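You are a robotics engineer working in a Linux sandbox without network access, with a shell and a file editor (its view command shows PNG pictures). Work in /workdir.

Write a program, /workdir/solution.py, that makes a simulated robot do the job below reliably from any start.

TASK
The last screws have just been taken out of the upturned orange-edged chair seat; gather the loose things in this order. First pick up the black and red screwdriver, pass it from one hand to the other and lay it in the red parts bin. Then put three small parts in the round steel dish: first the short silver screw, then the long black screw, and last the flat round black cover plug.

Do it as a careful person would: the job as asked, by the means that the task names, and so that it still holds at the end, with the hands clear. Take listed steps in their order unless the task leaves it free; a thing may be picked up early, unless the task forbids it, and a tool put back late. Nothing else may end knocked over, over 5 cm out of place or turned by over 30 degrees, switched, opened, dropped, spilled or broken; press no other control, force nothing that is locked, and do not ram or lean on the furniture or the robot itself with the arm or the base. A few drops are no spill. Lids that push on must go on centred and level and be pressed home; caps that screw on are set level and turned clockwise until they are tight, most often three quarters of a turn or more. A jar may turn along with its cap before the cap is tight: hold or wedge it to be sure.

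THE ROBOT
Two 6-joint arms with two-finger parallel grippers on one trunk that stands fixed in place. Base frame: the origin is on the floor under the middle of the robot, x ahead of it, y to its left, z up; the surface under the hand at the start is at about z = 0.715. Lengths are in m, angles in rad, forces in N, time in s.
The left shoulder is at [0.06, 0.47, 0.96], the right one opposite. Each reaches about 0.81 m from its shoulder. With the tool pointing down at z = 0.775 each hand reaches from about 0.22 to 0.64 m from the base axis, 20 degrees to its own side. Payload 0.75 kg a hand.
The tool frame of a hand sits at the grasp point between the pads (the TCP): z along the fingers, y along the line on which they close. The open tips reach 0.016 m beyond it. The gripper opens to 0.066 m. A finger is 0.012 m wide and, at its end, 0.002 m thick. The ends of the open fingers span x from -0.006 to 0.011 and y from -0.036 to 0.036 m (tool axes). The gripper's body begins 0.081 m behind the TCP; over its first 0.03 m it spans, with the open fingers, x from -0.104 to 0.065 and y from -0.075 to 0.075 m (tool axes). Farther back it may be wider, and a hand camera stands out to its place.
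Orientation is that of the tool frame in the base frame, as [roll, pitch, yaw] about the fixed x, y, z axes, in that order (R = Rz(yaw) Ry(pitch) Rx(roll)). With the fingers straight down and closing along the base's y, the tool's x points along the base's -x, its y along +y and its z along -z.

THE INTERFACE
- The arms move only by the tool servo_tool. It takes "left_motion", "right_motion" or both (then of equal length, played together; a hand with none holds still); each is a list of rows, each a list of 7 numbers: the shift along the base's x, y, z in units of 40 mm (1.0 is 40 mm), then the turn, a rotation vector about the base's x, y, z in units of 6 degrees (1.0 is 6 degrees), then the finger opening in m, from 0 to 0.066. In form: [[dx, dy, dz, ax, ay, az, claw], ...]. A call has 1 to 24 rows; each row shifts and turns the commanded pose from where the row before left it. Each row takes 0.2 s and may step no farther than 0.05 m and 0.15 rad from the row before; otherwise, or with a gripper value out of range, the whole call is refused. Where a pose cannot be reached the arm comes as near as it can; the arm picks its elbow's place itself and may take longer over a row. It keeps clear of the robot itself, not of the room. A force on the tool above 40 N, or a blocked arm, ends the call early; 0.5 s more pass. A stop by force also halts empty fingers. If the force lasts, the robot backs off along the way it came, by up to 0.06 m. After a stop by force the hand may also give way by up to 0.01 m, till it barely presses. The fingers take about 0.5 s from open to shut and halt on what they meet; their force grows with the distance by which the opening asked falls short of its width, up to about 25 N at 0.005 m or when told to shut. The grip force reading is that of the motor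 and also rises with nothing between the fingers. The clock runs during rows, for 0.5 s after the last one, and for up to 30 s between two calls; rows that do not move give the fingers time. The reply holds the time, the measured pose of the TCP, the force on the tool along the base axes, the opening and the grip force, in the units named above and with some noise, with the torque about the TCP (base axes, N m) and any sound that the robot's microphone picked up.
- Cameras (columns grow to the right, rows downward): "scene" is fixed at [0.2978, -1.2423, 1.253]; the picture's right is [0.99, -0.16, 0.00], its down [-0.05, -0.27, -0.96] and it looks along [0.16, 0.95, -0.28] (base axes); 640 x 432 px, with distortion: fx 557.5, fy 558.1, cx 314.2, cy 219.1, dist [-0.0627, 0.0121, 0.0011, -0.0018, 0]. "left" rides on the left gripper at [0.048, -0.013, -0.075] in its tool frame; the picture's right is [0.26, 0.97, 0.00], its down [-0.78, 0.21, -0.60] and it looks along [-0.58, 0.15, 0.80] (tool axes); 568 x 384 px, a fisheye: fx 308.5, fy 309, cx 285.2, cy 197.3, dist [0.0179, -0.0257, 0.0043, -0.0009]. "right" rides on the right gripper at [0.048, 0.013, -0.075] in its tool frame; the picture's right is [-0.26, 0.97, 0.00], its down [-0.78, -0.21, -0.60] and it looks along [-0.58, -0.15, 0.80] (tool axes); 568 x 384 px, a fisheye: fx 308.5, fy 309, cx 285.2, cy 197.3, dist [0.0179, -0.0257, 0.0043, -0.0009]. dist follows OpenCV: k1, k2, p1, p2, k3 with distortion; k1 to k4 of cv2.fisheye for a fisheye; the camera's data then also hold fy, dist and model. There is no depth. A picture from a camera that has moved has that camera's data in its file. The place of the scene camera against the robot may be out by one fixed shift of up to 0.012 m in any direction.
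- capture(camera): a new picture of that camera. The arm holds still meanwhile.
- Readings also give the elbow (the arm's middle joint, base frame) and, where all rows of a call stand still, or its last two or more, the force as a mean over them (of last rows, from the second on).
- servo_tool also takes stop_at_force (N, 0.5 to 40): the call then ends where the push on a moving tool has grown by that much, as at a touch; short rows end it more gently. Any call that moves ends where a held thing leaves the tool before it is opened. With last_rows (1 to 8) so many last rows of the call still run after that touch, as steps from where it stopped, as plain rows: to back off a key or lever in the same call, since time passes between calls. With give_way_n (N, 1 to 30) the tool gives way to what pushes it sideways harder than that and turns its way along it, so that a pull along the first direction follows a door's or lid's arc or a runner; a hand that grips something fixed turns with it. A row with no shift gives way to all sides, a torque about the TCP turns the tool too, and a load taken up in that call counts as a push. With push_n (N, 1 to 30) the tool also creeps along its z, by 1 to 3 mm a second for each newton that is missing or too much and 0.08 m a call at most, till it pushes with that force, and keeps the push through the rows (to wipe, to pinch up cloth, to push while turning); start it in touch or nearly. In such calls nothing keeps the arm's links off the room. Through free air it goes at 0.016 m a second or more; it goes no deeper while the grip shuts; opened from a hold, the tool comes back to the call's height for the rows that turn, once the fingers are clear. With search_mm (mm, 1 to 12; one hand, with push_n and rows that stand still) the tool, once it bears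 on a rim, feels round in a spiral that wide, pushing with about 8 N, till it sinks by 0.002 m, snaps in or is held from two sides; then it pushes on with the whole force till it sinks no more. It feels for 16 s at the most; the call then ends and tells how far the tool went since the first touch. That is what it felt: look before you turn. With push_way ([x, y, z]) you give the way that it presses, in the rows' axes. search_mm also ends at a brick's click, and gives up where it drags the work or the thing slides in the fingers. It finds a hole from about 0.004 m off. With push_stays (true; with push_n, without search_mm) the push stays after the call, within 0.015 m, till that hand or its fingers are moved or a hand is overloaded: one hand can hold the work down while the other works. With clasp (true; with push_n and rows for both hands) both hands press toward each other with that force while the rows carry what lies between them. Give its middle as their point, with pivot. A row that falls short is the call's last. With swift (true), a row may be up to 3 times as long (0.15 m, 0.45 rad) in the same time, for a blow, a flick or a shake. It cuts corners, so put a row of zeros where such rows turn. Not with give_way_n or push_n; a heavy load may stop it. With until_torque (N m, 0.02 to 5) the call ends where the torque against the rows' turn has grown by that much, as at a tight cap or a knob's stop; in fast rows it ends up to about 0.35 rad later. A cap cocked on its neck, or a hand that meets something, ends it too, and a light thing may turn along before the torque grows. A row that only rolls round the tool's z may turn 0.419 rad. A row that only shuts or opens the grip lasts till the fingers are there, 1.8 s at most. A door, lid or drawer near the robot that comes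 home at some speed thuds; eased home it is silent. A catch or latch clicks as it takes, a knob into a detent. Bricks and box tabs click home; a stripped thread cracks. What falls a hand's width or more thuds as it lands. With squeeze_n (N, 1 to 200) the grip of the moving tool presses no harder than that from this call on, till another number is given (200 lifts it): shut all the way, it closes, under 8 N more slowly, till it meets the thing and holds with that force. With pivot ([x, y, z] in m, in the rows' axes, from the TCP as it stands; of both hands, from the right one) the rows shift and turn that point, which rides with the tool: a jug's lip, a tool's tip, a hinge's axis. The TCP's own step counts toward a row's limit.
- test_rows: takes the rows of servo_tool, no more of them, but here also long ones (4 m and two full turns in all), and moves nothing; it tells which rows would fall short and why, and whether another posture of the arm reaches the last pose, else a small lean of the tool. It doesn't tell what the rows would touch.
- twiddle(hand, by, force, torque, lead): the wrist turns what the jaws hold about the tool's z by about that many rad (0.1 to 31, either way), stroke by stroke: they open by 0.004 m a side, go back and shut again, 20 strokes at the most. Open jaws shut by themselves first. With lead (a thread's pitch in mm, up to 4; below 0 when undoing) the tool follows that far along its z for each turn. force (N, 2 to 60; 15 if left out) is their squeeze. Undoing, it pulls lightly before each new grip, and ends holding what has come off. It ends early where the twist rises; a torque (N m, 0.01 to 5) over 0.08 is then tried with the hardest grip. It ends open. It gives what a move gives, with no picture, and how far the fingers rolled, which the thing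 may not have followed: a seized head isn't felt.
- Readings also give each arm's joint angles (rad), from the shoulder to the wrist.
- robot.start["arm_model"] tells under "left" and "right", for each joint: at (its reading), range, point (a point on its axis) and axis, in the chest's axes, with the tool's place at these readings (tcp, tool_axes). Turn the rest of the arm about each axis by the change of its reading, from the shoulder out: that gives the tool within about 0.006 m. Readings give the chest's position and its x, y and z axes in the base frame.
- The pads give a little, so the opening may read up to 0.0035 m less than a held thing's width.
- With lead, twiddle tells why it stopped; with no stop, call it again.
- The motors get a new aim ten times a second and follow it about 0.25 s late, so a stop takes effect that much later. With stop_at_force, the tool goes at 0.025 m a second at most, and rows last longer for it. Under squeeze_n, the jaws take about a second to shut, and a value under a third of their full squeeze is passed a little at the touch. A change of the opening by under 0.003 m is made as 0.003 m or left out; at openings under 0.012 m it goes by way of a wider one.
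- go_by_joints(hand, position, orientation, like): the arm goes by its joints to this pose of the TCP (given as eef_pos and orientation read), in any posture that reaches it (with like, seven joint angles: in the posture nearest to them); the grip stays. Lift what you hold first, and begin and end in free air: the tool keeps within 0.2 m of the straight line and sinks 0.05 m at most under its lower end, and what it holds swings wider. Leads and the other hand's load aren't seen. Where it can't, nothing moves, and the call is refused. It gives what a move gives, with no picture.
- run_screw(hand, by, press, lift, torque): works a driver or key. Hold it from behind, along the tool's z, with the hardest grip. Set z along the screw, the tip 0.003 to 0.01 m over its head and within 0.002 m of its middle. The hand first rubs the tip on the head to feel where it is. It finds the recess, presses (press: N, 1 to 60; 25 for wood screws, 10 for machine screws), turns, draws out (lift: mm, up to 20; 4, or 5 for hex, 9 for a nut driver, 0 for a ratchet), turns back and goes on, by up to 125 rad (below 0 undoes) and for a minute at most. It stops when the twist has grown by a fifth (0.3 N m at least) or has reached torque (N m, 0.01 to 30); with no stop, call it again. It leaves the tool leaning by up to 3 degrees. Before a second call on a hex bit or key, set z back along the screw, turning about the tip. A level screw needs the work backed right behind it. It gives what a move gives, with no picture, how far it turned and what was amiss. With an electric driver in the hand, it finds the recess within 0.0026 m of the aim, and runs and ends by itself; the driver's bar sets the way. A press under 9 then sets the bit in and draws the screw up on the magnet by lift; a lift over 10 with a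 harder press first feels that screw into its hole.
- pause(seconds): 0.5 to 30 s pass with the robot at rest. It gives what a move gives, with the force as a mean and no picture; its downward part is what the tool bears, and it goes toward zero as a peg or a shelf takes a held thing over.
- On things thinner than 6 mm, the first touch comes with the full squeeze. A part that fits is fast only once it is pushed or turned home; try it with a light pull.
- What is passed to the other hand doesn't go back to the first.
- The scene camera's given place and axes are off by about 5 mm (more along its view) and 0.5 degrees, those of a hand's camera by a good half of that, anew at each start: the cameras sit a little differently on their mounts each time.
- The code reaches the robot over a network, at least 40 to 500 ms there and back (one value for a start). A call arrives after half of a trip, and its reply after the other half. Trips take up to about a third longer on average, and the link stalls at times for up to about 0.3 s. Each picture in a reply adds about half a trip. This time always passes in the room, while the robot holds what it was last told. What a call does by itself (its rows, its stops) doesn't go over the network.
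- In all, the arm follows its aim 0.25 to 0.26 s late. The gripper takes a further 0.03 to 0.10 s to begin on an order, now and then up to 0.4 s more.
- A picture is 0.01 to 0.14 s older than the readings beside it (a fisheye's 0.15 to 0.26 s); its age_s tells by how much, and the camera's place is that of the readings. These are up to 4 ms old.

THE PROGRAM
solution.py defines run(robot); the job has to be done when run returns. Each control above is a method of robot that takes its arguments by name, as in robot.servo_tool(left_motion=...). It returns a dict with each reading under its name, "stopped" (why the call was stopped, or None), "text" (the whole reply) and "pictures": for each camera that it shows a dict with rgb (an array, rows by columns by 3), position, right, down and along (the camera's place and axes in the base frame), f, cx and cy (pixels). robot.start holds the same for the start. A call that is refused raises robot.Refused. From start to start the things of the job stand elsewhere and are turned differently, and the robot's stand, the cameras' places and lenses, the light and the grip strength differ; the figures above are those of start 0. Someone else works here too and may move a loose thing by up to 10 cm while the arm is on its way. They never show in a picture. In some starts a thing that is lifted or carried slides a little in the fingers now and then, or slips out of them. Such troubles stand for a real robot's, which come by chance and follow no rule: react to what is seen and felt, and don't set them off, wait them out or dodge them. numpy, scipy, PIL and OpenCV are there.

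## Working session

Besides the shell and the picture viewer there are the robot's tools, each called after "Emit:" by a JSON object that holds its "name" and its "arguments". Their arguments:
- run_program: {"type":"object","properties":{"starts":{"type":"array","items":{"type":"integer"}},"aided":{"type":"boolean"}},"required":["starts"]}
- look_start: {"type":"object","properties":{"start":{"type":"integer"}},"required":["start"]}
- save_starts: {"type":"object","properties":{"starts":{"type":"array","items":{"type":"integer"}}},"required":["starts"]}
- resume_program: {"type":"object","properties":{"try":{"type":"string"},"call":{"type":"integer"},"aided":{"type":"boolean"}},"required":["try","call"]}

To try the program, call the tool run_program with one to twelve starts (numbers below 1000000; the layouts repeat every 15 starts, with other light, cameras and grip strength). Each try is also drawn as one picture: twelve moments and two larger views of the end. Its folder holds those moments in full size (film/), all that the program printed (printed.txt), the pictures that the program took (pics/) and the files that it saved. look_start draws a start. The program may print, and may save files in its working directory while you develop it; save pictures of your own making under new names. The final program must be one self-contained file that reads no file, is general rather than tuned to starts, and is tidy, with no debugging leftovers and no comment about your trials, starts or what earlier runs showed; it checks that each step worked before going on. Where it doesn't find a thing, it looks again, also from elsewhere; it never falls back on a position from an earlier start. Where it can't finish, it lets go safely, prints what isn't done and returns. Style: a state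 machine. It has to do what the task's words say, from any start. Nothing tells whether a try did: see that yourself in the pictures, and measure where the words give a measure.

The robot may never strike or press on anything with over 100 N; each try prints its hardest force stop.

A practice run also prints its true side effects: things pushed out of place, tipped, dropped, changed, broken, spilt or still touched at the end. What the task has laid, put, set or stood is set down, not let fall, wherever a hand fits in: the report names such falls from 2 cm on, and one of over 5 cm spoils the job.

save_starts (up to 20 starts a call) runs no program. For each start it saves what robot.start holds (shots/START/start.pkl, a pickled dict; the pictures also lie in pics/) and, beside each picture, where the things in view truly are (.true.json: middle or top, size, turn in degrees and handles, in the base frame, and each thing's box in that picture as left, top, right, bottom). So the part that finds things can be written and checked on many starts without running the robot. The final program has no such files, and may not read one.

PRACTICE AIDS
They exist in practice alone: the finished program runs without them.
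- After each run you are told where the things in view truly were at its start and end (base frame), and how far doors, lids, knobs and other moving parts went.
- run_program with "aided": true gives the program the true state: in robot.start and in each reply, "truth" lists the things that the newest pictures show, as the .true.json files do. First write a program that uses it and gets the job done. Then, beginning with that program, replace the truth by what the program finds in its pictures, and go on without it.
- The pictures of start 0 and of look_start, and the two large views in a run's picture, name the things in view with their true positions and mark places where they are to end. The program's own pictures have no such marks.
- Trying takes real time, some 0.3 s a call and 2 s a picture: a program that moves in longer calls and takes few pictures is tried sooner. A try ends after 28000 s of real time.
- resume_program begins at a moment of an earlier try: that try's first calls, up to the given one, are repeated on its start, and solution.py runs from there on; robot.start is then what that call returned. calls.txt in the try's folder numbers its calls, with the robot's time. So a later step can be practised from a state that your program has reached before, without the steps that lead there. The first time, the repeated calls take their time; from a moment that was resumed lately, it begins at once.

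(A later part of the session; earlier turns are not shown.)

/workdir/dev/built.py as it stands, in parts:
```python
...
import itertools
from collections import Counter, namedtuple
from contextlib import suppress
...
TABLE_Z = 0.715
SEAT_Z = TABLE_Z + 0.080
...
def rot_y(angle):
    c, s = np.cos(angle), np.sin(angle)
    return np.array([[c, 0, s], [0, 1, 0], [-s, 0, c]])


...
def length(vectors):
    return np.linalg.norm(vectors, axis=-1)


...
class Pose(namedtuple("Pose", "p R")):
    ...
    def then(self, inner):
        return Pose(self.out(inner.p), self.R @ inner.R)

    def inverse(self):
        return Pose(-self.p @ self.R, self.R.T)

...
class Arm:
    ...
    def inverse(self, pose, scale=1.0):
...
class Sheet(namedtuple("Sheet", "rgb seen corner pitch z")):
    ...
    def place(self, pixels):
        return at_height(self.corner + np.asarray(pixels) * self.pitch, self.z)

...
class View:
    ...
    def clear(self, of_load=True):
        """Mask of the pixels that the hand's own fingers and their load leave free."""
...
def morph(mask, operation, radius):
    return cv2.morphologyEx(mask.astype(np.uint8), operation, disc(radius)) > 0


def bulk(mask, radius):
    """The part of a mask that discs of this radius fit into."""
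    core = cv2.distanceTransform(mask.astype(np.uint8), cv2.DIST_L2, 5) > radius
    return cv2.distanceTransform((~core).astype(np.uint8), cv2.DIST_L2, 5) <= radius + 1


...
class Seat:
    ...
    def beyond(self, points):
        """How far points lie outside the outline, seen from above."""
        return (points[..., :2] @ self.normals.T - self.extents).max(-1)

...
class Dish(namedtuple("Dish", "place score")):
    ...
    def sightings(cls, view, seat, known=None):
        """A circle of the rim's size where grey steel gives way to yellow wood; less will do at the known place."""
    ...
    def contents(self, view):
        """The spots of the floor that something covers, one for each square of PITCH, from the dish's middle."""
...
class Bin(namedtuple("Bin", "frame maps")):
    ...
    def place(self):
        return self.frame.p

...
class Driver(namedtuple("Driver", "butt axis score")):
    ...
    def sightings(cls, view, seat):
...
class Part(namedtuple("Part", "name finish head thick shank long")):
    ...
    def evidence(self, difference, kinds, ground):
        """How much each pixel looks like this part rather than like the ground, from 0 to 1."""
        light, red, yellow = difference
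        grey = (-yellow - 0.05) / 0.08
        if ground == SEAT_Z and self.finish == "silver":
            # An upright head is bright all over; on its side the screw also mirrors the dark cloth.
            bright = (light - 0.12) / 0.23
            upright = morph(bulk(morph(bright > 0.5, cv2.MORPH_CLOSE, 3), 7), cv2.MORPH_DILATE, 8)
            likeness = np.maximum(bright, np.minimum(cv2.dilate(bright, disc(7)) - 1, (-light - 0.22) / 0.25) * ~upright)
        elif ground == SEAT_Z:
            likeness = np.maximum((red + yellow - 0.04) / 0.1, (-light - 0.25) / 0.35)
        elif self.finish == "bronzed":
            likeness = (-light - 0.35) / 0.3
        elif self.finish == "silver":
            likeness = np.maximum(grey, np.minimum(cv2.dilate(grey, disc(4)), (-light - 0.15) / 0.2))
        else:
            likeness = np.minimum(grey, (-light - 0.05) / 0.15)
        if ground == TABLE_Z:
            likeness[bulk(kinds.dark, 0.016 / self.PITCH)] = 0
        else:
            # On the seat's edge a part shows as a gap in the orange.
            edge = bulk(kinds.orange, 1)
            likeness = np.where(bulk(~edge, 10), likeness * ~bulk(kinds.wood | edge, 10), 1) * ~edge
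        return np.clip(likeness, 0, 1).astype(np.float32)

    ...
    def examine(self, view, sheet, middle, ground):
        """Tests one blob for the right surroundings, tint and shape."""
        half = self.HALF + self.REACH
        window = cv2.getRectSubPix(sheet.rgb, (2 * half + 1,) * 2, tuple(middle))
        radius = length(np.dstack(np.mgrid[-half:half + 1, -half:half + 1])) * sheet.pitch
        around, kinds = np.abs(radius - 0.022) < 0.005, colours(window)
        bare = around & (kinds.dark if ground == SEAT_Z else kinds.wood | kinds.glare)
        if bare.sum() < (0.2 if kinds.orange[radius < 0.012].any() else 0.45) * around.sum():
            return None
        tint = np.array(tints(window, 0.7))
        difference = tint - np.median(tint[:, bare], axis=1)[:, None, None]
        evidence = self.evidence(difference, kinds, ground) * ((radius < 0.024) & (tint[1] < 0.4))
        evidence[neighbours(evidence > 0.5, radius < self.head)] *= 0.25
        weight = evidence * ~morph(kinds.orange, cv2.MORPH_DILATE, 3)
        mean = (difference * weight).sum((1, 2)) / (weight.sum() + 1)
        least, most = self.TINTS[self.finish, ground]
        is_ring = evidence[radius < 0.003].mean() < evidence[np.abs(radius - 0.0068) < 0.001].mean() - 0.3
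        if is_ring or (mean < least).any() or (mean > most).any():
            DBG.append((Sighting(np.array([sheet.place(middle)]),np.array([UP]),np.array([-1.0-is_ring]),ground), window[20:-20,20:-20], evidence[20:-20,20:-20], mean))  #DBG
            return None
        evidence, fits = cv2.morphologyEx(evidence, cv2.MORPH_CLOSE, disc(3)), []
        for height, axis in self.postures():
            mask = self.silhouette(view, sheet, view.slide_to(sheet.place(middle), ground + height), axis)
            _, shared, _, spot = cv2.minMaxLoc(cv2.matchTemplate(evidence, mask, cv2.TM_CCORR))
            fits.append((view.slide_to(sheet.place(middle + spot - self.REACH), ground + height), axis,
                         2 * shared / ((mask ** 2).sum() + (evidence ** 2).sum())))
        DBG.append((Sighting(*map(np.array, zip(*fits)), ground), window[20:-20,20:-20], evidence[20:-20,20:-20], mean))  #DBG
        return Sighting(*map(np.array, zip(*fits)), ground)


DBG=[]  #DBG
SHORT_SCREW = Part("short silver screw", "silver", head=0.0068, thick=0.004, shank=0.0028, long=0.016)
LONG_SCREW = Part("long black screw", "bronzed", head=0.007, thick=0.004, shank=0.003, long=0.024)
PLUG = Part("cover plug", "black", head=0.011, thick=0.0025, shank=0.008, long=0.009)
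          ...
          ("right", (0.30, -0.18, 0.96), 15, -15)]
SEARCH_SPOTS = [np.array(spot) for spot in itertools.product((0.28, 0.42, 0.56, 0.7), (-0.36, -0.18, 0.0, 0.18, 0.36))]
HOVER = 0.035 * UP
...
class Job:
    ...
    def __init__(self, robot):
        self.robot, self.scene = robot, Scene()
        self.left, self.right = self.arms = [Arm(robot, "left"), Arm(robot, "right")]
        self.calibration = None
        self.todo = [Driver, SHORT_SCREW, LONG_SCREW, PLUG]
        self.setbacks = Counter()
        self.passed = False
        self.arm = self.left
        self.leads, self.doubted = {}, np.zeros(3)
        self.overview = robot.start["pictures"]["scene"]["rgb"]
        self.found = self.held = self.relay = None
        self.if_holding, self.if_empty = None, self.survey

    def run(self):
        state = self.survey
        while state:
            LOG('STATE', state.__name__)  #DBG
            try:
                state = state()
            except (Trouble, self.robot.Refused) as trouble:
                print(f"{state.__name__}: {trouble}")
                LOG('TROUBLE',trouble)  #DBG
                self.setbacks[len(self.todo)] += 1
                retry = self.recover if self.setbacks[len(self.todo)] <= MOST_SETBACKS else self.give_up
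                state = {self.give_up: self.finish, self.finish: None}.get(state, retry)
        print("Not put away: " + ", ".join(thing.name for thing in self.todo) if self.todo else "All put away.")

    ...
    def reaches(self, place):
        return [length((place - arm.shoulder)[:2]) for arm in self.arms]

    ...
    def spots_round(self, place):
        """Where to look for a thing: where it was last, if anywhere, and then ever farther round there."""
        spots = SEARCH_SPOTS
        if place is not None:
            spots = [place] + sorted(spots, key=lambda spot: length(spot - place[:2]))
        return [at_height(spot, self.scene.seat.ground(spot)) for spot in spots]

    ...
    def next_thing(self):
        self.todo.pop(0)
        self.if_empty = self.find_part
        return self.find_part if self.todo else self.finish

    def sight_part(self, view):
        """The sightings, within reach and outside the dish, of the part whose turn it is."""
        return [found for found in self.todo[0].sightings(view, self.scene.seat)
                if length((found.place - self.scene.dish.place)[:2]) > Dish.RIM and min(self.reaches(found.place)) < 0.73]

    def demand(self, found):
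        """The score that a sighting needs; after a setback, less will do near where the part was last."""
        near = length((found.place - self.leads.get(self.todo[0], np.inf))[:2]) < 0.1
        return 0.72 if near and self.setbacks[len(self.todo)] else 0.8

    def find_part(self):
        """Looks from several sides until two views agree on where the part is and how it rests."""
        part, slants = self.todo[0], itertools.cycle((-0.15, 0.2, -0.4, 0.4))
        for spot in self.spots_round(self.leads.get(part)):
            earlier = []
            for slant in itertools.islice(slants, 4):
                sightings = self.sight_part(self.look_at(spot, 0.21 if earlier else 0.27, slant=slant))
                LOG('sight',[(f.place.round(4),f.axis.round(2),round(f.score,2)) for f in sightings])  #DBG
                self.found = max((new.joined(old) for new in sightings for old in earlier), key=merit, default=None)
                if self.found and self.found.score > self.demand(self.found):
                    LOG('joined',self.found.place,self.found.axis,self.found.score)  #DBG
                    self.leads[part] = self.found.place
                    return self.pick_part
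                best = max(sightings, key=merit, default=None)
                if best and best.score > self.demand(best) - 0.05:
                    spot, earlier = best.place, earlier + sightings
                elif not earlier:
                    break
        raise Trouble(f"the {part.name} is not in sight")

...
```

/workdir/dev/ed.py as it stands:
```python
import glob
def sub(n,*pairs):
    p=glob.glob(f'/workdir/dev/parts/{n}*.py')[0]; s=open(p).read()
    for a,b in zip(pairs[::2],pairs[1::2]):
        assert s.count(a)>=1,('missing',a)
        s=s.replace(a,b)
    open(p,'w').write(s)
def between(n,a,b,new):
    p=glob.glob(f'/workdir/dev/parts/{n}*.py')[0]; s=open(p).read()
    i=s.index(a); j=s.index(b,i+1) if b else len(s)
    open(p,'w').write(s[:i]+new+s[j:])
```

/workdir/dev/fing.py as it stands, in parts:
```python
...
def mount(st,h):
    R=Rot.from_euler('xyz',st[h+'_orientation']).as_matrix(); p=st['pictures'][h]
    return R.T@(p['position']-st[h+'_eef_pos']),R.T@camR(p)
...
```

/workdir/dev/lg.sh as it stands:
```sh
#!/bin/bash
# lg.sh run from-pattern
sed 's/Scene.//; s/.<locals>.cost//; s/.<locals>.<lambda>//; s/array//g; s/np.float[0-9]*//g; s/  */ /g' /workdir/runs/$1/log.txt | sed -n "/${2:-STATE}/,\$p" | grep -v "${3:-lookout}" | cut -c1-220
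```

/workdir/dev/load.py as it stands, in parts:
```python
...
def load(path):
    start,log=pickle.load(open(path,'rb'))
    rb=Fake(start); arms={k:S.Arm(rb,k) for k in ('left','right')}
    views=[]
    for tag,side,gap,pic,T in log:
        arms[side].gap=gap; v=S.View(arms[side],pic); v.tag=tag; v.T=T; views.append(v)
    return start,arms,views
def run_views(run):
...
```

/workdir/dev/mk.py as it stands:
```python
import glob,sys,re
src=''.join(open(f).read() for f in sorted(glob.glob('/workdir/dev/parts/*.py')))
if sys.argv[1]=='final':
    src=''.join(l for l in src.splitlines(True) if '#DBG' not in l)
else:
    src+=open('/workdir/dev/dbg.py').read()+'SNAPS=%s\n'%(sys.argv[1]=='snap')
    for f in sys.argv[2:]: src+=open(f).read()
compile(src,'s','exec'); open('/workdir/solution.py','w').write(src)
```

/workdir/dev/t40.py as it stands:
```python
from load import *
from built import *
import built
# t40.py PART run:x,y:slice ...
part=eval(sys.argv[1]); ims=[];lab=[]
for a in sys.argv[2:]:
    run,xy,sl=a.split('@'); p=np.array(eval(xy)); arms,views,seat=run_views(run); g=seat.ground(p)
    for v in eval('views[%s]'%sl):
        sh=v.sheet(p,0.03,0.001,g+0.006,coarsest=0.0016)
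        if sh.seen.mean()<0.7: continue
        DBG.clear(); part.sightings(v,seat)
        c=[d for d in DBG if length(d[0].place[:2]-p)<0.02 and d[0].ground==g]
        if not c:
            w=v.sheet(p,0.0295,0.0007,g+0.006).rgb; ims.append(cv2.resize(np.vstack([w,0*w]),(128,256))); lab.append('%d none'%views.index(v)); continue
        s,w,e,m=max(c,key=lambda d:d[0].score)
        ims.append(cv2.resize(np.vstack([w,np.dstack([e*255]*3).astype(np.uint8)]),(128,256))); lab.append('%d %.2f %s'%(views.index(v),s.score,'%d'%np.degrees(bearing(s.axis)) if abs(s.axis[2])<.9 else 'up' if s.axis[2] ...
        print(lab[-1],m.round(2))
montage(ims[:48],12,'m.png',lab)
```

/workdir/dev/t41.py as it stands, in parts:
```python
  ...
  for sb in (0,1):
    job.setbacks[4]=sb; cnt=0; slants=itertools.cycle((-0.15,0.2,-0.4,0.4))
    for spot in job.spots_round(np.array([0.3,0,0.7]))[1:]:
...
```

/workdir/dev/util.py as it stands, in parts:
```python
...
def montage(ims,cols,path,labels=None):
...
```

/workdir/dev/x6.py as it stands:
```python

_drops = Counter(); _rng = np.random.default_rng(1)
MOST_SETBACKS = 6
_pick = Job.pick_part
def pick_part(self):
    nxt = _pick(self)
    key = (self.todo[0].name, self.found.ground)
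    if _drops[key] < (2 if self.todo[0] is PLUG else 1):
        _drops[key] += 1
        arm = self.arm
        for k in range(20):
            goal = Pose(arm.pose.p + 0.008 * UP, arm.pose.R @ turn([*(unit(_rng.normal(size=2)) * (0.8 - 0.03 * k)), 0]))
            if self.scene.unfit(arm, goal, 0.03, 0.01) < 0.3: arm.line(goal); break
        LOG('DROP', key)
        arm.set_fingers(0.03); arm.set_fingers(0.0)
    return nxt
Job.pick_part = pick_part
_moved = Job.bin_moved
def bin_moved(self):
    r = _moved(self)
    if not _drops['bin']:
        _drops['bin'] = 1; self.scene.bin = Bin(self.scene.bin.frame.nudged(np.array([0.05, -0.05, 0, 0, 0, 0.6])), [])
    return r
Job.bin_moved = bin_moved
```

View /workdir/dev/m.png

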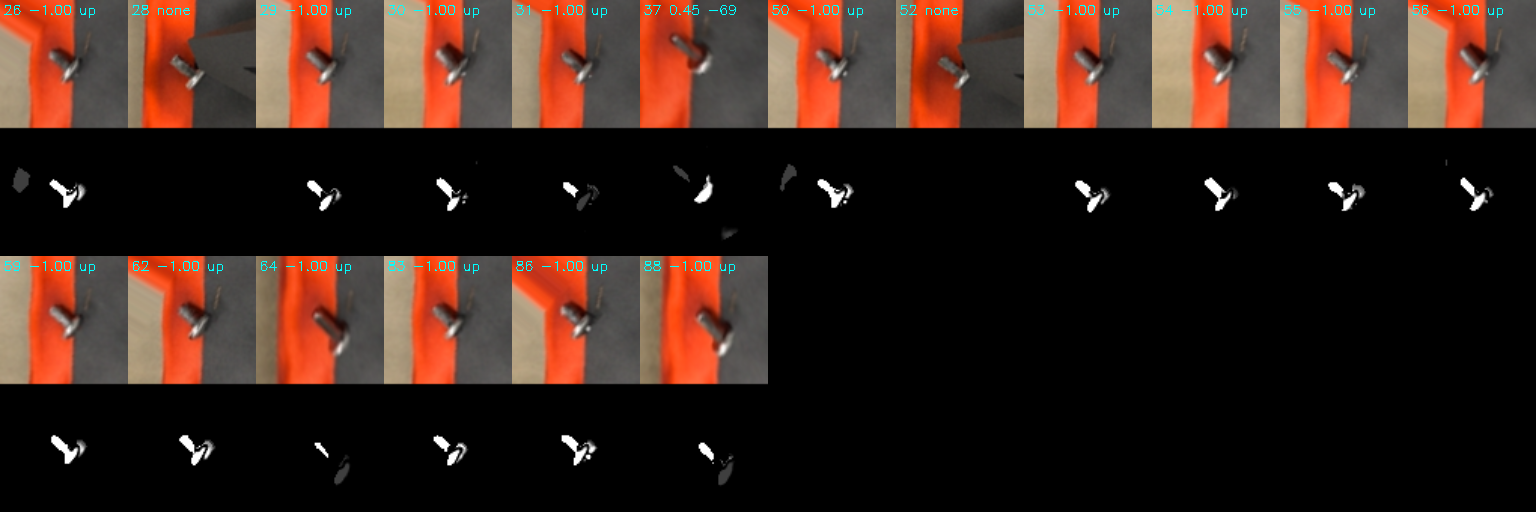

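```bash
cd /workdir/dev && export OMP_NUM_THREADS=1 && python - <<'E'
from ed import *
sub('40',
'''        if bare.sum() < (0.2 if kinds.orange[radius < 0.012].any() else 0.45) * around.sum():
''','''        on_edge = ground == SEAT_Z and kinds.orange[radius < 0.012].mean() > 0.15
        if bare.sum() < (0.2 if on_edge else 0.45) * around.sum():
''',
'''(tint[1] < 0.4))''','''((tint[1] < 0.4) | on_edge))''',
'''        mean = (difference * weight).sum((1, 2)) / (weight.sum() + 1)
''','''        mean = (difference * weight).sum((1, 2)) / (weight.sum() + 1) - [0.0, 0.06 * on_edge, 0.0]
''','''            edge = bulk(kinds.orange, 1)
''','''            edge = morph(kinds.orange, cv2.MORPH_OPEN, 3)
''')
E
python t40.py SHORT_SCREW 029_start54@0.381,-0.042@20:90
```

```text
26 0.89 -149 [0.3  0.03 0.06]
29 0.88 -149 [0.36 0.05 0.08]
30 -1.00 up [0.23 0.12 0.05]
31 0.93 -149 [0.17 0.06 0.04]
37 -1.00 up [0.22 0.13 0.06]
50 0.91 -149 [0.34 0.01 0.06]
53 0.89 -140 [0.31 0.06 0.07]
54 0.85 -140 [0.3  0.07 0.04]
55 0.93 -149 [0.22 0.03 0.03]
56 -1.00 up [0.27 0.07 0.04]
59 0.93 -149 [0.36 0.02 0.02]
62 0.92 -149 [0.21 0.04 0.04]
64 -1.00 up [0.12 0.17 0.08]
83 0.92 -140 [0.2  0.05 0.04]
86 0.92 -149 [0.25 0.03 0.02]
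88 0.56 -140 [0.3  0.06 0.05]
```

View /workdir/dev/m.png

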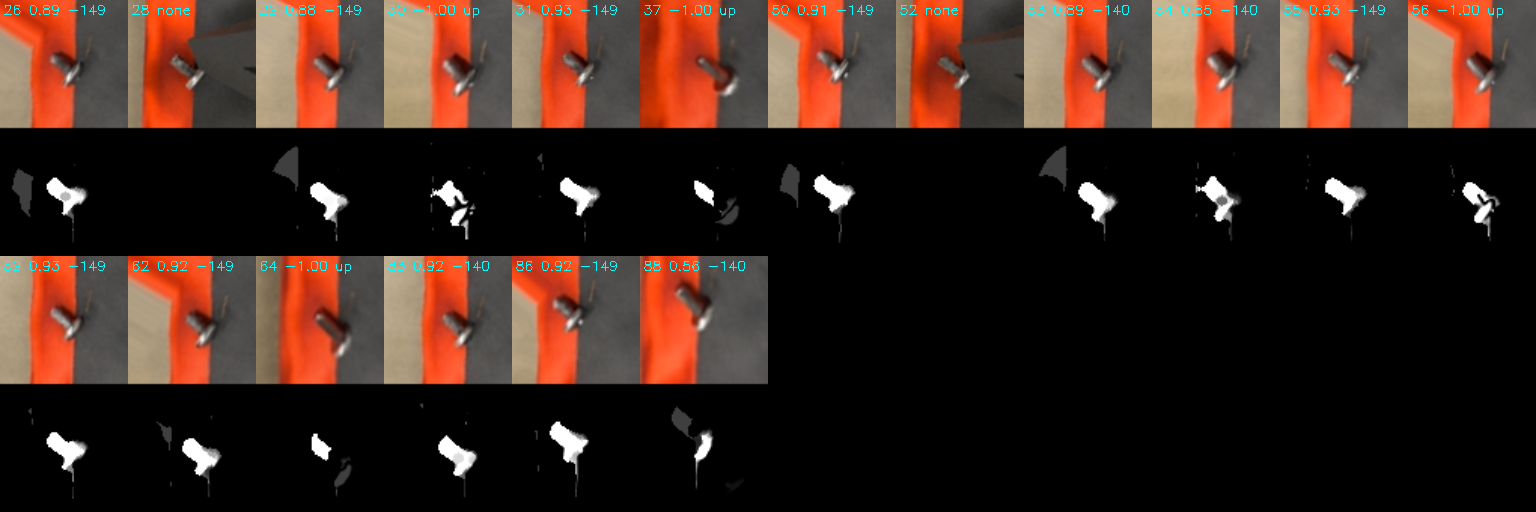

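```bash
cd /workdir/dev && export OMP_NUM_THREADS=1 && cat > t42.py <<'E'
from load import *
from built import *
import built
built.LOG=lambda *a:0
# clusters of sightings per part
ims=[];lab=[]
for run in sys.argv[2:]:
    arms,views,seat=run_views(run)
    for part in (SHORT_SCREW,LONG_SCREW,PLUG):
        cl=[]
        for v in views[:34]:
            DBG.clear(); part.sightings(v,seat)
            for s,w,e,m in DBG:
                if s.score<0.67: continue
                for c in cl:
                    if length(c[0][0].place-s.place)<0.02: c.append((s,w,e)); break
                else: cl.append([(s,w,e)])
        out=[]
        for c in cl:
            c.sort(key=lambda d:-d[0].score); s=c[0][0]
            r=min(length((s.place-a.shoulder)[:2]) for a in arms.values())
            if r>0.73: continue
            edge=s.ground==SEAT_Z and seat.beyond(s.place)>-0.03
            out.append('(%.2f,%.2f)%s%s %s n%d'%(*s.place[:2],'S' if s.ground==SEAT_Z else 'T','E' if edge else '','/'.join('%.2f'%d[0].score for d in c[:2]),len(c)))
            if edge or (len(c)>1 and len(c)<4 and s.score<0.88): ims.append(cv2.resize(np.vstack([c[0][1],np.dstack([c[0][2]*255]*3).astype(np.uint8)]),(128,256))); lab.append('%s %s %.2f'%(run[-2:],part.name[:2],s.score))
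        print(run,part.name[:5],' | '.join(out),flush=True)
if ims: montage(ims[:48],12,sys.argv[1],lab)
E
(python t42.py m.png 027_start4{5,6,7,8} 027_start50 028_start49 > a.txt &  python t42.py m2.png 027_start5{1,2,3,4,5,6} > b.txt; wait); cat a.txt b.txt
```

```text
027_start45 short (0.72,0.24)S 0.80/0.69 n2 | (0.45,0.16)S 0.96/0.91 n7 | (0.74,0.26)S 0.74 n1 | (0.53,0.07)S 0.72 n1 | (0.37,-0.08)T 0.95/0.93 n3 | (0.39,0.06)SE 0.70 n1
027_start45 long  (0.49,0.23)S 0.72/0.69 n2 | (0.45,0.03)S 0.97/0.96 n9 | (0.61,0.36)SE 0.72 n1 | (0.33,-0.02)T 0.80/0.70 n2 | (0.37,-0.08)T 0.71 n1 | (0.33,-0.04)T 0.77 n1
027_start45 cover (0.32,-0.03)T 0.98/0.98 n11 | (0.31,-0.23)T 0.72 n1 | (0.28,-0.05)T 0.83 n1
027_start46 short (0.45,0.19)S 0.96/0.92 n4 | (0.72,0.27)S 0.81 n1 | (0.74,0.28)S 0.70 n1 | (0.33,-0.02)T 0.97/0.96 n3 | (0.17,-0.06)T 0.68 n1 | (0.47,0.07)S 0.72 n1
027_start46 long  (0.50,0.26)S 0.70 n1 | (0.45,0.07)S 0.96/0.96 n10 | (0.25,0.01)T 0.83/0.77 n2
027_start46 cover (0.52,-0.46)T 0.69 n1 | (0.25,0.01)T 0.99/0.98 n7 | (0.75,-0.46)T 0.74/0.72 n2 | (0.36,-0.16)T 0.75 n1
027_start47 short (0.56,0.32)SE 0.82 n1 | (0.40,0.11)S 0.94/0.91 n7 | (0.54,-0.28)T 0.70 n1 | (0.67,0.19)S 0.76 n1 | (0.40,-0.22)T 0.75 n1
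027_start47 long  (0.41,-0.01)S 0.96/0.95 n10 | (0.37,-0.14)T 0.68 n1 | (0.33,-0.14)T 0.68/0.68 n2
027_start47 cover (0.29,-0.21)T 0.71 n1 | (0.26,-0.03)T 0.98/0.96 n7
027_start48 short (0.73,0.22)S 0.85/0.73 n2 | (0.45,0.14)S 0.97/0.94 n7 | (0.66,0.25)S 0.85 n1 | (0.50,0.09)S 0.67 n1 | (0.32,0.01)T 0.96/0.95 n5 | (0.21,0.04)T 0.71 n1 | (0.31,-0.01)T 0.93 n1 | (0.48,0.02)S 0.73 n1 | (0.34,-0.06)T 0.68 n1 | (0.42,-0.13)T 0.73 n1
027_start48 long  (0.50,0.22)S 0.80/0.70 n2 | (0.46,0.02)S 0.98/0.97 n11 | (0.34,-0.05)T 0.81/0.80 n3 | (0.41,-0.12)T 0.70 n1 | (0.34,-0.07)T 0.81/0.78 n2
027_start48 cover (0.34,-0.06)T 0.99/0.99 n13 | (0.23,0.01)T 0.75 n1
027_start50 short (0.41,0.09)S 0.94/0.92 n7 | (0.67,0.17)S 0.85 n1 | (0.35,0.07)S 0.76 n1
027_start50 long  (0.41,-0.03)S 0.97/0.97 n10 | (0.60,0.40)T 0.73 n1
027_start50 cover (0.54,0.39)T 0.69 n1 | (0.28,-0.02)T 0.98/0.95 n4 | (0.71,-0.61)T 0.69/0.67 n2 | (0.29,-0.25)T 0.77 n1 | (0.17,-0.00)T 0.68 n1
028_start49 short (0.41,0.10)S 0.93/0.90 n7 | (0.17,0.28)T 0.68 n1 | (0.68,0.18)S 0.76 n1 | (0.70,0.20)S 0.71 n1 | (0.35,0.00)SE 0.69 n1
028_start49 long  (0.41,-0.02)S 0.96/0.96 n11 | (0.68,0.31)SE 0.72 n1 | (0.26,-0.06)T 0.80/0.79 n3
028_start49 cover (0.49,-0.60)T 0.74 n1 | (0.18,-0.19)T 0.68 n1 | (0.26,-0.05)T 0.99/0.96 n6
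027_start51 short (0.56,0.20)S 0.97/0.96 n12 | (0.75,0.28)S 0.83 n1 | (0.59,0.11)S 0.79 n1 | (0.60,0.17)S 0.81/0.79 n2 | (0.57,0.12)S 0.68 n1 | (0.56,0.07)S 0.76 n1 | (0.59,0.14)S 0.72 n1 | (0.42,-0.15)T 0.71 n1 | (0.33,-0.02)T 0.98/0.96 n3
027_start51 long  (0.56,0.08)S 0.98/0.96 n9 | (0.64,0.48)T 0.70 n1 | (0.41,-0.19)T 0.72 n1
027_start51 cover (0.53,-0.56)T 0.70 n1 | (0.31,-0.10)T 0.97/0.94 n2 | (0.46,-0.11)T 0.69 n1
027_start52 short (0.60,0.27)S 0.73 n1 | (0.41,0.20)S 0.96/0.94 n5 | (0.52,0.15)S 0.76 n1 | (0.33,-0.01)T 0.98/0.97 n3 | (0.43,-0.16)T 0.72 n1 | (0.20,0.16)T 0.72 n1 | (0.24,-0.04)T 0.67 n1
027_start52 long  (0.46,0.28)S 0.70/0.70 n2 | (0.42,0.08)S 0.96/0.96 n10 | (0.57,0.52)T 0.73 n1 | (0.32,0.18)T 0.72 n1 | (0.26,-0.05)T 0.70 n1
027_start52 cover (0.43,-0.14)T 0.71 n1 | (0.23,0.14)T 0.75 n1 | (0.32,-0.15)T 0.68 n1 | (0.25,-0.04)T 0.99/0.92 n3
027_start53 short (0.46,0.15)S 0.96/0.92 n8 | (0.46,0.03)S 0.72 n1 | (0.73,0.23)S 0.80 n1 | (0.33,-0.02)T 0.99/0.98 n3 | (0.22,-0.11)T 0.80 n1
027_start53 long  (0.50,0.23)S 0.71 n1 | (0.46,0.03)S 0.98/0.97 n11 | (0.39,-0.17)T 0.77 n1
027_start53 cover (0.54,-0.56)T 0.69 n1 | (0.33,-0.22)T 0.94/0.93 n5 | (0.38,-0.18)T 0.67 n1 | (0.23,-0.19)T 0.90 n1
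027_start54 short (0.45,0.00)S 0.93/0.91 n9 | (0.63,0.03)S 0.69 n1 | (0.66,0.09)S 0.88 n1 | (0.60,0.17)S 0.77 n1 | (0.57,0.06)S 0.76 n1 | (0.45,-0.31)T 0.71 n1
027_start54 long  (0.34,-0.32)T 0.74/0.74 n2 | (0.46,-0.12)S 0.96/0.96 n13 | (0.34,-0.35)T 0.75 n1 | (0.36,-0.29)T 0.67 n1 | (0.28,-0.25)T 0.70 n1
027_start54 cover (0.53,-0.55)T 0.69/0.68 n2 | (0.28,-0.25)T 0.99/0.97 n5 | (0.23,0.14)T 0.79 n1
027_start55 short (0.60,0.33)S 0.72 n1 | (0.40,0.24)S 0.95/0.95 n5 | (0.59,0.31)S 0.83 n1 | (0.67,0.32)S 0.86 n1 | (0.33,-0.00)T 0.97/0.96 n3
027_start55 long  (0.41,0.12)S 0.96/0.95 n11 | (0.47,0.29)S 0.69 n1 | (0.55,0.29)S 0.70 n1 | (0.23,-0.01)T 0.70/0.67 n2 | (0.33,-0.00)T 0.92/0.91 n3
027_start55 cover (0.71,-0.55)T 0.68 n1 | (0.22,-0.02)T 0.93/0.87 n2 | (0.18,-0.05)T 0.88 n1
027_start56 short (0.41,0.20)S 0.96/0.95 n5 | (0.67,0.28)S 0.78 n1 | (0.45,0.14)S 0.85 n1 | (0.33,-0.02)T 0.98/0.97 n3 | (0.60,-0.09)T 0.67/0.67 n2
027_start56 long  (0.41,0.08)S 0.96/0.95 n11 | (0.32,-0.19)T 0.79/0.68 n2 | (0.26,-0.16)T 0.72/0.69 n2
027_start56 cover (0.54,-0.56)T 0.67 n1 | (0.26,-0.15)T 0.98/0.95 n4 | (0.41,-0.14)T 0.70 n1
```

```bash
cd /workdir/dev && export OMP_NUM_THREADS=1 && python - <<'E'
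from ed import *
between('60','    def demand(self, found):','    def find_part(self):','''    def demand(self, found):
        """The score that a sighting needs: more where another part lies, less near where this one got lost."""
        own, *others = (length((found.place - self.leads.get(part, np.inf))[:2]) for part in self.todo)
        if min(others, default=np.inf) < 0.025:
            return 0.88
        return 0.72 if own < 0.1 and self.setbacks else 0.8

''')
sub('60','self.setbacks[len(self.todo)]','self.setbacks','self.setbacks = Counter()','self.setbacks = 0',
'''        self.if_empty = self.find_part
        return self.find_part if''','''        self.if_empty, self.setbacks = self.find_part, 0
        return self.find_part if''',
'''SEARCH_SPOTS = [np.array(spot) for spot in itertools.product((0.28, 0.42, 0.56, 0.7), (-0.36, -0.18, 0.0, 0.18, 0.36))]''',
'''SEARCH_SPOTS = np.array(list(itertools.product((0.24, 0.37, 0.5, 0.63), (-0.36, -0.18, 0.0, 0.18, 0.36))))''',
'''        spots = SEARCH_SPOTS
''','''        spots = SEARCH_SPOTS + [0.03 * np.sin(2.5 * self.setbacks), 0.045 * (-1) ** self.setbacks]
''','min(self.reaches(found.place)) < 0.73','min(self.reaches(found.place)) < 0.71')
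sub('00','from collections import Counter, namedtuple','from collections import namedtuple')
E
grep -n "Counter\|setbacks" parts/* dbg.py; sed -i 's/job.setbacks\[4\]=sb/job.setbacks=sb/' t41.py; sed -i '1i from collections import Counter' x6.py; python t41.py
```

```text
parts/60_job.py:26:        self.setbacks = 0
parts/60_job.py:43:                self.setbacks += 1
parts/60_job.py:44:                retry = self.recover if self.setbacks <= MOST_SETBACKS else self.give_up
parts/60_job.py:109:        spots = SEARCH_SPOTS + [0.03 * np.sin(2.5 * self.setbacks), 0.045 * (-1) ** self.setbacks]
parts/60_job.py:167:            arm, place = getattr(self, side), np.array(place) + 0.01 * self.setbacks * UP
parts/60_job.py:325:        self.if_empty, self.setbacks = self.find_part, 0
parts/60_job.py:338:        return 0.72 if own < 0.1 and self.setbacks else 0.8
```

View /workdir/dev/m.png

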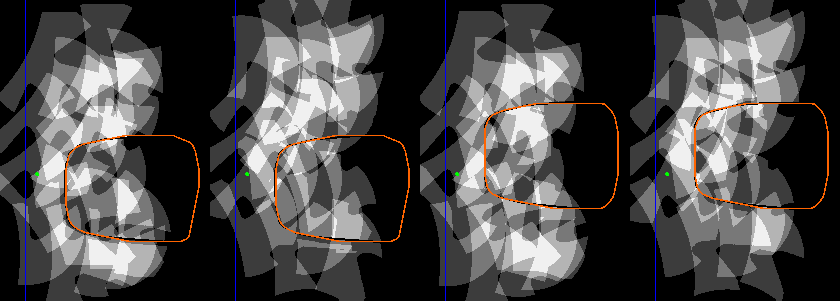

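```bash
cd /workdir/dev && python mk.py log x6.py
```

```text
(no output)
```

Emit:
{"name": "run_program", "arguments": {"starts": [48,54,52,55], "aided": true}}

```text
start 48: the program ran to its end; ended at 1021 s after 369 calls; force stops 0; side effects: none; picture: runs/030_start48/film.png
truly, at the start (base frame, m): cross-head screwdriver middle [0.616, 0.212, 0.808], turned -172.0 degrees; parts bin middle [0.679, -0.298, 0.777], turned 31.0 degrees; short screw middle [0.45, 0.144, 0.802], turned -90.0 degrees; parts dish middle [0.423, -0.173, 0.727], turned 117.0 degrees; long screw middle [0.469, 0.024, 0.8], turned -90.0 degrees; cover plug middle [0.338, -0.055, 0.719], turned -173.0 degrees; front left wheel pair middle [0.4, 0.918, 0.964], turned to 0.0 degrees (shut 0.0, open 360.0); castor middle [0.423, 0.933, 0.965], turned -70.0 degrees; front right castor hole middle [0.637, 0.903, 0.981], turned to 0.0 degrees (shut 0.0, open 360.0); castor middle [0.343, 1.025, 0.965], turned -120.0 degrees; front right wheel pair middle [0.316, 1.032, 0.964], turned to 0.0 degrees (shut 0.0, open 360.0); washer middle [0.35, -0.306, 0.716], turned -90.0 degrees
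truly, at the end (base frame, m): cross-head screwdriver middle [0.703, -0.273, 0.808], turned 33.0 degrees; parts bin middle [0.679, -0.298, 0.778], turned 31.0 degrees; short screw middle [0.404, -0.189, 0.727], turned 146.0 degrees; parts dish middle [0.423, -0.173, 0.727], turned 117.0 degrees; long screw middle [0.469, 0.024, 0.8], turned -90.0 degrees; cover plug middle [0.338, -0.055, 0.719], turned -173.0 degrees; washer middle [0.35, -0.306, 0.716], turned -90.0 degrees; back left armrest hole middle [0.572, 0.316, 0.787], slid to -0.0002 (shut 0.0, open 0.0); seat plate middle [0.645, -0.635, 0.746], turned -90.0 degrees
truly, parts that move: front left wheel pair turns from 0 (shut) to 360 (open) degrees: 0 at the start, 0 to 0 on the way, 0 at the end; front right castor hole turns from 0 (shut) to 360 (open) degrees: 0 at the start, 0 to 0 on the way, 0 at the end; front right wheel pair turns from 0 (shut) to 360 (open) degrees: 0 at the start, 0 to 0 on the way, 0 at the end; front left armrest hole slides from 0 (shut) to 0 (open) mm: -0 at the start, -0.2 to -0 on the way, -0.2 at the end; front right plate hole slides from 0 (shut) to 0 (open) mm: -0 at the start, -0.2 to -0 on the way, -0.2 at the end; front right armrest hole slides from 0 (shut) to 0 (open) mm: -0 at the start, -0.2 to -0 on the way, -0.2 at the end; back right armrest hole slides from 0 (shut) to 0 (open) mm: -0 at the start, -0.2 to -0 on the way, -0.2 at the end; front left plate hole slides from 0 (shut) to 0 (open) mm: -0 at the start, -0.2 to -0 on the way, -0.2 at the end
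pick_part: the left hand has lost what it held
pick_part: the right hand has lost what it held
check_part: the short silver screw is not in the dish
find_part: the short silver screw is not in sight
find_part: the short silver screw is not in sight
find_part: the short silver screw is not in sight
find_part: the short silver screw is not in sight
Not put away: short silver screw, long black screw, cover plug

start 54: the program ran to its end; ended at 1520 s after 537 calls; force stops 0; side effects: cover plug on the floor; picture: runs/030_start54/film.png
truly, at the start (base frame, m): cross-head screwdriver middle [0.616, 0.071, 0.808], turned -172.0 degrees; parts bin middle [0.603, -0.369, 0.777], turned 163.0 degrees; short screw middle [0.45, 0.003, 0.802], turned -90.0 degrees; parts dish middle [0.4, -0.338, 0.727], turned -59.0 degrees; long screw middle [0.469, -0.117, 0.8], turned -90.0 degrees; cover plug middle [0.284, -0.248, 0.719], turned 73.0 degrees; front left wheel pair middle [0.4, 0.918, 0.964], turned to 0.0 degrees (shut 0.0, open 360.0); castor middle [0.423, 0.934, 0.965], turned -70.0 degrees; washer middle [0.35, -0.447, 0.716], turned -90.0 degrees; front right castor hole middle [0.637, 0.903, 0.981], turned to 0.0 degrees (shut 0.0, open 360.0)
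truly, at the end (base frame, m): cross-head screwdriver middle [0.625, -0.36, 0.76], turned 86.0 degrees; parts bin middle [0.603, -0.369, 0.778], turned 163.0 degrees; short screw middle [0.407, -0.326, 0.724], turned -84.0 degrees; parts dish middle [0.4, -0.338, 0.727], turned -59.0 degrees; long screw middle [0.412, -0.356, 0.724], turned -86.0 degrees; washer middle [0.35, -0.447, 0.716], turned -90.0 degrees; seat plate middle [0.645, -0.635, 0.746], turned -90.0 degrees
truly, parts that move: front left wheel pair turns from 0 (shut) to 360 (open) degrees: 0 at the start, 0 to 0 on the way, 0 at the end; front right castor hole turns from 0 (shut) to 360 (open) degrees: 0 at the start, 0 to 0 on the way, 0 at the end; front left plate hole slides from 0 (shut) to 0 (open) mm: -0 at the start, -0.2 to -0 on the way, -0.2 at the end; front left armrest hole slides from 0 (shut) to 0 (open) mm: -0 at the start, -0.2 to -0 on the way, -0.2 at the end; front right plate hole slides from 0 (shut) to 0 (open) mm: -0 at the start, -0.2 to -0 on the way, -0.2 at the end; front right armrest hole slides from 0 (shut) to 0 (open) mm: -0 at the start, -0.2 to -0 on the way, -0.2 at the end; tilt tension knob turns from 0 (shut) to 720 (open) degrees: 0 at the start, 0 to 0 on the way, 0 at the end; back left armrest hole slides from 0 (shut) to 0 (open) mm: -0 at the start, -0.2 to -0 on the way, -0.2 at the end
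hand_over: the right camera does not see the screwdriver in the left hand
pick_part: the right hand has lost what it held
pick_part: the right hand has lost what it held
pick_part: the right hand has lost what it held
find_part: the cover plug is not in sight
find_part: the cover plug is not in sight
find_part: the cover plug is not in sight
find_part: the cover plug is not in sight
find_part: the cover plug is not in sight
find_part: the cover plug is not in sight
Not put away: cover plug

start 52: the program ran to its end; ended at 1855 s after 592 calls; force stops 0; side effects: cover plug on the floor; picture: runs/030_start52/film.png
truly, at the start (base frame, m): cross-head screwdriver middle [0.58, 0.268, 0.808], turned -172.0 degrees; parts bin middle [0.625, -0.233, 0.777], turned -129.0 degrees; short screw middle [0.414, 0.2, 0.802], turned -90.0 degrees; parts dish middle [0.371, -0.132, 0.727], turned 90.0 degrees; long screw middle [0.433, 0.08, 0.8], turned -90.0 degrees; cover plug middle [0.251, -0.043, 0.719], turned 78.0 degrees; front left wheel pair middle [0.4, 0.918, 0.964], turned to 0.0 degrees (shut 0.0, open 360.0); castor middle [0.423, 0.934, 0.965], turned -70.0 degrees; castor middle [0.343, 1.025, 0.965], turned -120.0 degrees; front right wheel pair middle [0.316, 1.032, 0.964], turned to 0.0 degrees (shut 0.0, open 360.0); front right castor hole middle [0.637, 0.903, 0.981], turned to 0.0 degrees (shut 0.0, open 360.0); washer middle [0.314, -0.25, 0.716], turned -90.0 degrees
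truly, at the end (base frame, m): cross-head screwdriver middle [0.655, -0.249, 0.791], turned -38.0 degrees; parts bin middle [0.625, -0.233, 0.778], turned -129.0 degrees; short screw middle [0.378, -0.114, 0.727], turned -180.0 degrees; parts dish middle [0.368, -0.133, 0.727], turned 90.0 degrees; long screw middle [0.393, -0.15, 0.724], turned -98.0 degrees; back left armrest hole middle [0.536, 0.372, 0.787], slid to -0.0002 (shut 0.0, open 0.0); washer middle [0.314, -0.25, 0.716], turned -90.0 degrees; seat plate middle [0.645, -0.635, 0.746], turned -90.0 degrees; chair seat middle [0.598, 0.21, 0.763], turned -90.0 degrees; back left plate hole middle [0.682, 0.278, 0.787], slid to -0.0002 (shut 0.0, open 0.0)
truly, parts that move: front left wheel pair turns from 0 (shut) to 360 (open) degrees: 0 at the start, 0 to 0 on the way, 0 at the end; front right wheel pair turns from 0 (shut) to 360 (open) degrees: 0 at the start, 0 to 0 on the way, 0 at the end; front right castor hole turns from 0 (shut) to 360 (open) degrees: 0 at the start, 0 to 0 on the way, 0 at the end; front left plate hole slides from 0 (shut) to 0 (open) mm: -0 at the start, -0.2 to -0 on the way, -0.2 at the end; front right plate hole slides from 0 (shut) to 0 (open) mm: -0 at the start, -0.2 to -0 on the way, -0.2 at the end; front left armrest hole slides from 0 (shut) to 0 (open) mm: -0 at the start, -0.2 to -0 on the way, -0.2 at the end; back right armrest hole slides from 0 (shut) to 0 (open) mm: -0 at the start, -0.2 to -0 on the way, -0.2 at the end; front right armrest hole slides from 0 (shut) to 0 (open) mm: -0 at the start, -0.2 to -0 on the way, -0.2 at the end
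hand_over: the left arm stopped short (stopped in row 8 (left hand): the held thing left the tool; the commanded pose is now the measured one)
pick_part: the left hand has lost what it held
pick_part: the right hand has lost what it held
pick_part: the right hand has lost what it held
pick_part: the right hand has lost what it held
find_part: the cover plug is not in sight
find_part: the cover plug is not in sight
find_part: the cover plug is not in sight
find_part: the cover plug is not in sight
find_part: the cover plug is not in sight
find_part: the cover plug is not in sight
Not put away: cover plug

start 55: the program ran to its end; ended at 1463 s after 545 calls; force stops 0; side effects: cover plug on the floor; picture: runs/030_start55/film.png
truly, at the start (base frame, m): cross-head screwdriver middle [0.566, 0.304, 0.808], turned -172.0 degrees; parts bin middle [0.677, -0.263, 0.777], turned 30.0 degrees; short screw middle [0.4, 0.236, 0.802], turned -90.0 degrees; parts dish middle [0.378, -0.121, 0.727], turned -84.0 degrees; long screw middle [0.419, 0.116, 0.8], turned -90.0 degrees; cover plug middle [0.222, -0.02, 0.719], turned -83.0 degrees; front left wheel pair middle [0.35, 0.918, 0.964], turned to 0.0 degrees (shut 0.0, open 360.0); castor middle [0.373, 0.933, 0.965], turned -70.0 degrees; front right castor hole middle [0.587, 0.903, 0.981], turned to 0.0 degrees (shut 0.0, open 360.0); castor middle [0.293, 1.025, 0.965], turned -120.0 degrees; front right wheel pair middle [0.266, 1.032, 0.964], turned to 0.0 degrees (shut 0.0, open 360.0); washer middle [0.3, -0.214, 0.716], turned -90.0 degrees; front left armrest hole middle [0.358, 0.352, 0.787], slid to -0.0 (shut 0.0, open 0.0)
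truly, at the end (base frame, m): cross-head screwdriver middle [0.686, -0.218, 0.806], turned 29.0 degrees; parts bin middle [0.677, -0.263, 0.778], turned 30.0 degrees; short screw middle [0.366, -0.144, 0.724], turned -18.0 degrees; parts dish middle [0.377, -0.121, 0.727], turned -84.0 degrees; long screw middle [0.385, -0.111, 0.724], turned -52.0 degrees; back left armrest hole middle [0.522, 0.408, 0.787], slid to -0.0002 (shut 0.0, open 0.0); washer middle [0.3, -0.214, 0.716], turned -90.0 degrees; seat plate middle [0.595, -0.635, 0.746], turned -90.0 degrees; chair seat middle [0.584, 0.246, 0.763], turned -90.0 degrees; tilt tension knob middle [0.647, -0.635, 0.764], turned to 0.0 degrees (shut 0.0, open 720.0)
truly, parts that move: front left wheel pair turns from 0 (shut) to 360 (open) degrees: 0 at the start, 0 to 0 on the way, 0 at the end; front right castor hole turns from 0 (shut) to 360 (open) degrees: 0 at the start, 0 to 0 on the way, 0 at the end; front right wheel pair turns from 0 (shut) to 360 (open) degrees: 0 at the start, 0 to 0 on the way, 0 at the end; front left armrest hole slides from 0 (shut) to 0 (open) mm: -0 at the start, -0.2 to -0 on the way, -0.2 at the end; tilt tension knob turns from 0 (shut) to 720 (open) degrees: 0 at the start, 0 to 0 on the way, 0 at the end; front right armrest hole slides from 0 (shut) to 0 (open) mm: -0 at the start, -0.2 to -0 on the way, -0.2 at the end; front left plate hole slides from 0 (shut) to 0 (open) mm: -0 at the start, -0.2 to -0 on the way, -0.2 at the end; front right plate hole slides from 0 (shut) to 0 (open) mm: -0 at the start, -0.2 to -0 on the way, -0.2 at the end
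pick_part: the left hand has lost what it held
pick_part: the right hand has lost what it held
pick_part: the left hand has lost what it held
pick_part: the right hand has lost what it held
pick_part: the right fingers shut to 0 mm, which is no proper hold
find_part: the cover plug is not in sight
find_part: the cover plug is not in sight
find_part: the cover plug is not in sight
pick_part: the right hand has lost what it held
pick_part: the right hand has lost what it held
find_part: the cover plug is not in sight
Not put away: cover plug
```

```bash
cd /workdir/dev && export OMP_NUM_THREADS=1 && ./lg.sh 030_start48 lay_part | head -30; grep -h "contents" /workdir/runs/0{27,28,29,30}_*/log.txt | awk '{print $NF}' | tr '\n' ' '; cat dbg.py
```

```text
[152 426] STATE lay_part
[152 426] cheapest dish_pose 0.0 [ 0.021 -2.591 -0.029 0.002] 448
[154 430] dish [Dish(place=([ 0.4239, -0.1773, 0.717 ]), score=0.9150267966183145)]
[157 437] release err [-0.335 -1.8615 -0.8981]
[159 442] STATE check_part
[161 445] dish [Dish(place=([ 0.4248, -0.1764, 0.717 ]), score=0.9797785741896878)]
[161 445] contents 0 22 22
[161 445] TROUBLE the short silver screw is not in the dish
[161 445] STATE recover
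[162 447] STATE find_part
[164 449] sight []
[166 452] sight []
[168 456] sight []
[170 460] sight []
[172 465] sight []
[174 469] sight []
[176 474] sight []
[178 480] sight []
[180 485] sight []
[183 494] sight []
[186 502] sight [(([ 0.229 , -0.5878, 0.7215]), ([ 0.89, -0.32, -0.32]), (0.76))]
[188 509] sight []
[190 513] sight [(([ 0.2298, -0.6573, 0.7215]), ([ 0.89, -0.32, -0.32]), (0.69))]
[192 517] sight []
[195 528] sight []
[198 538] sight []
[201 548] sight []
[204 557] sight []
[208 570] sight []
[212 583] sight []
123 183 402 143 182 400 147 200 378 146 162 399 116 210 405 123 196 401 170 169 396 150 293 397 155 413 397 111 183 402 152 164 515 158 173 411 120 176 406 124 186 0 443 141 172 230 22 92 177 133 198 117 161 

import pickle as _pk, time as _tm, traceback as _tb
np.set_printoptions(precision=4, suppress=True, linewidth=200)
_F = {}
def LOG(*a):
    if 'f' not in _F: _F['f'] = open('log.txt', 'w')
    print(f"[{_F.get('n',0)} {_F.get('t',0):.0f}]", *a, file=_F['f'], flush=True)
def SNAP(job, tag):
    if not SNAPS: return
    r = job.robot.capture(camera='scene')
    name = {'screwdriver': 'cross-head screwdriver', 'short silver screw': 'short screw', 'long black screw': 'long screw', 'cover plug': 'cover plug'}[job.todo[0].name]
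    T = [(t['centre'], t['yaw'], t['tilt'], t['foot_top_z']) for t in r.get('truth', []) if t['name'] == name]
    ex = ''
    if isinstance(job.held, Driver):
        d = job.held.carried(job.arm.pose); ex = (d.place, round(np.degrees(bearing(d.axis))), round(np.degrees(np.arcsin(d.axis[2]))))
    LOG('SNAP', tag, 'tcp', job.arm.pose.p, 'gap', job.arm.gap, 'true', T, 'believed', ex)
class _Spy:
    def __init__(s, robot): s.r, s.start, s.Refused = robot, robot.start, robot.Refused
    def __getattr__(s, k):
        def call(**kw):
            r = getattr(s.r, k)(**kw); _F['n'] = _F.get('n', 0) + 1; _F['t'] = r.get('time', _F.get('t', 0))
            if k == 'servo_tool':
                side = 'left' if 'left_motion' in kw else 'right'
                extra = [l for l in r['text'].split('\n') if l and not l.startswith(('left_', 'right_', 'time', 'chest'))]
                _F.setdefault('calls', []).append((_F['n'], side, kw, {a: b for a, b in r.items() if a not in ('pictures',)}))
                if r['stopped'] or any(w in ' '.join(extra) for w in ('reach', 'ound', 'thud')): LOG('!!', r['stopped'], extra, r[side + '_contact_force'])
            return r
        return call
def run(robot):
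    _F.clear()
    job = Job(_Spy(robot)); t = _tm.process_time()
    try: job.run()
    except SystemExit: pass
    except Exception: LOG(_tb.format_exc()); print(_tb.format_exc()[-600:])
    LOG('END cpu', round(_tm.process_time() - t), [(a.error * 1000).round(1) for a in job.arms])
    views = job.calibration.views if job.calibration else []
    _pk.dump(dict(start=robot.start, calls=_F.get('calls'), arms={a.side: (a.error, tuple(a.mount)) for a in job.arms},
                  views=[(v.arm.side, {k: (tuple(x) if k == 'camera' else x) for k, x in v.__dict__.items() if k not in ('arm', 'patterns')}) for v in views]), open('dump.pkl', 'wb'))
```

```bash
cd /workdir/dev && export OMP_NUM_THREADS=1 && cat > t43.py <<'E'
from load import *
from built import *
import built,os
built.LOG=lambda *a:0
# dish contents in all aimed views
if not os.path.exists('dishviews.pkl'):
    out=[]
    for path in sorted(glob.glob('/workdir/runs/0[23]*_start*/dump.pkl')):
        run=path.split('/')[-2]
        if int(run[:3])<27: continue
        arms,views,seat=run_views(run); n=0
        for k,v in enumerate(views):
            if k<11 or v.arm.side!='right' or len(v.load) or n>=4: continue
            hand=v.camera.then(v.arm.mount.inverse()); t=hand.out(v.arm.mount.p+0.25*rot_y(-0.3)[:,2])
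            if abs(t[2]-TABLE_Z)>0.012: continue
            d=Dish.sightings(v,seat)
            if d and length(d[0].place-t)<0.03: out.append((run,k,tuple(d[0]))); n+=1
    pickle.dump(out,open('dishviews.pkl','wb'))
out=pickle.load(open('dishviews.pkl','rb')); ims=[];lab=[];last=None
print(len(out))
for run,k,d in eval('out[%s]'%sys.argv[1]):
    if run!=last: arms,views,seat=run_views(run); last=run; old=np.zeros((0,3))
    c=Dish(*d).contents(views[k]); rgb,m=DBG[-1]
    new=(cdist(c,old).min(1,initial=1)>0.004).sum(); old=c
    im=cv2.resize(rgb,None,fx=1.5,fy=1.5); cs,_=cv2.findContours(cv2.resize(m.astype(np.uint8),None,fx=1.5,fy=1.5),0,1); cv2.drawContours(im,cs,-1,(255,0,0),1)
    ims.append(im); lab.append('%s %d %d'%(run[1:3]+run[-3:],k,new))
montage(ims,8,'m.png',lab)
E
python t43.py -32:
```

```text
53
```

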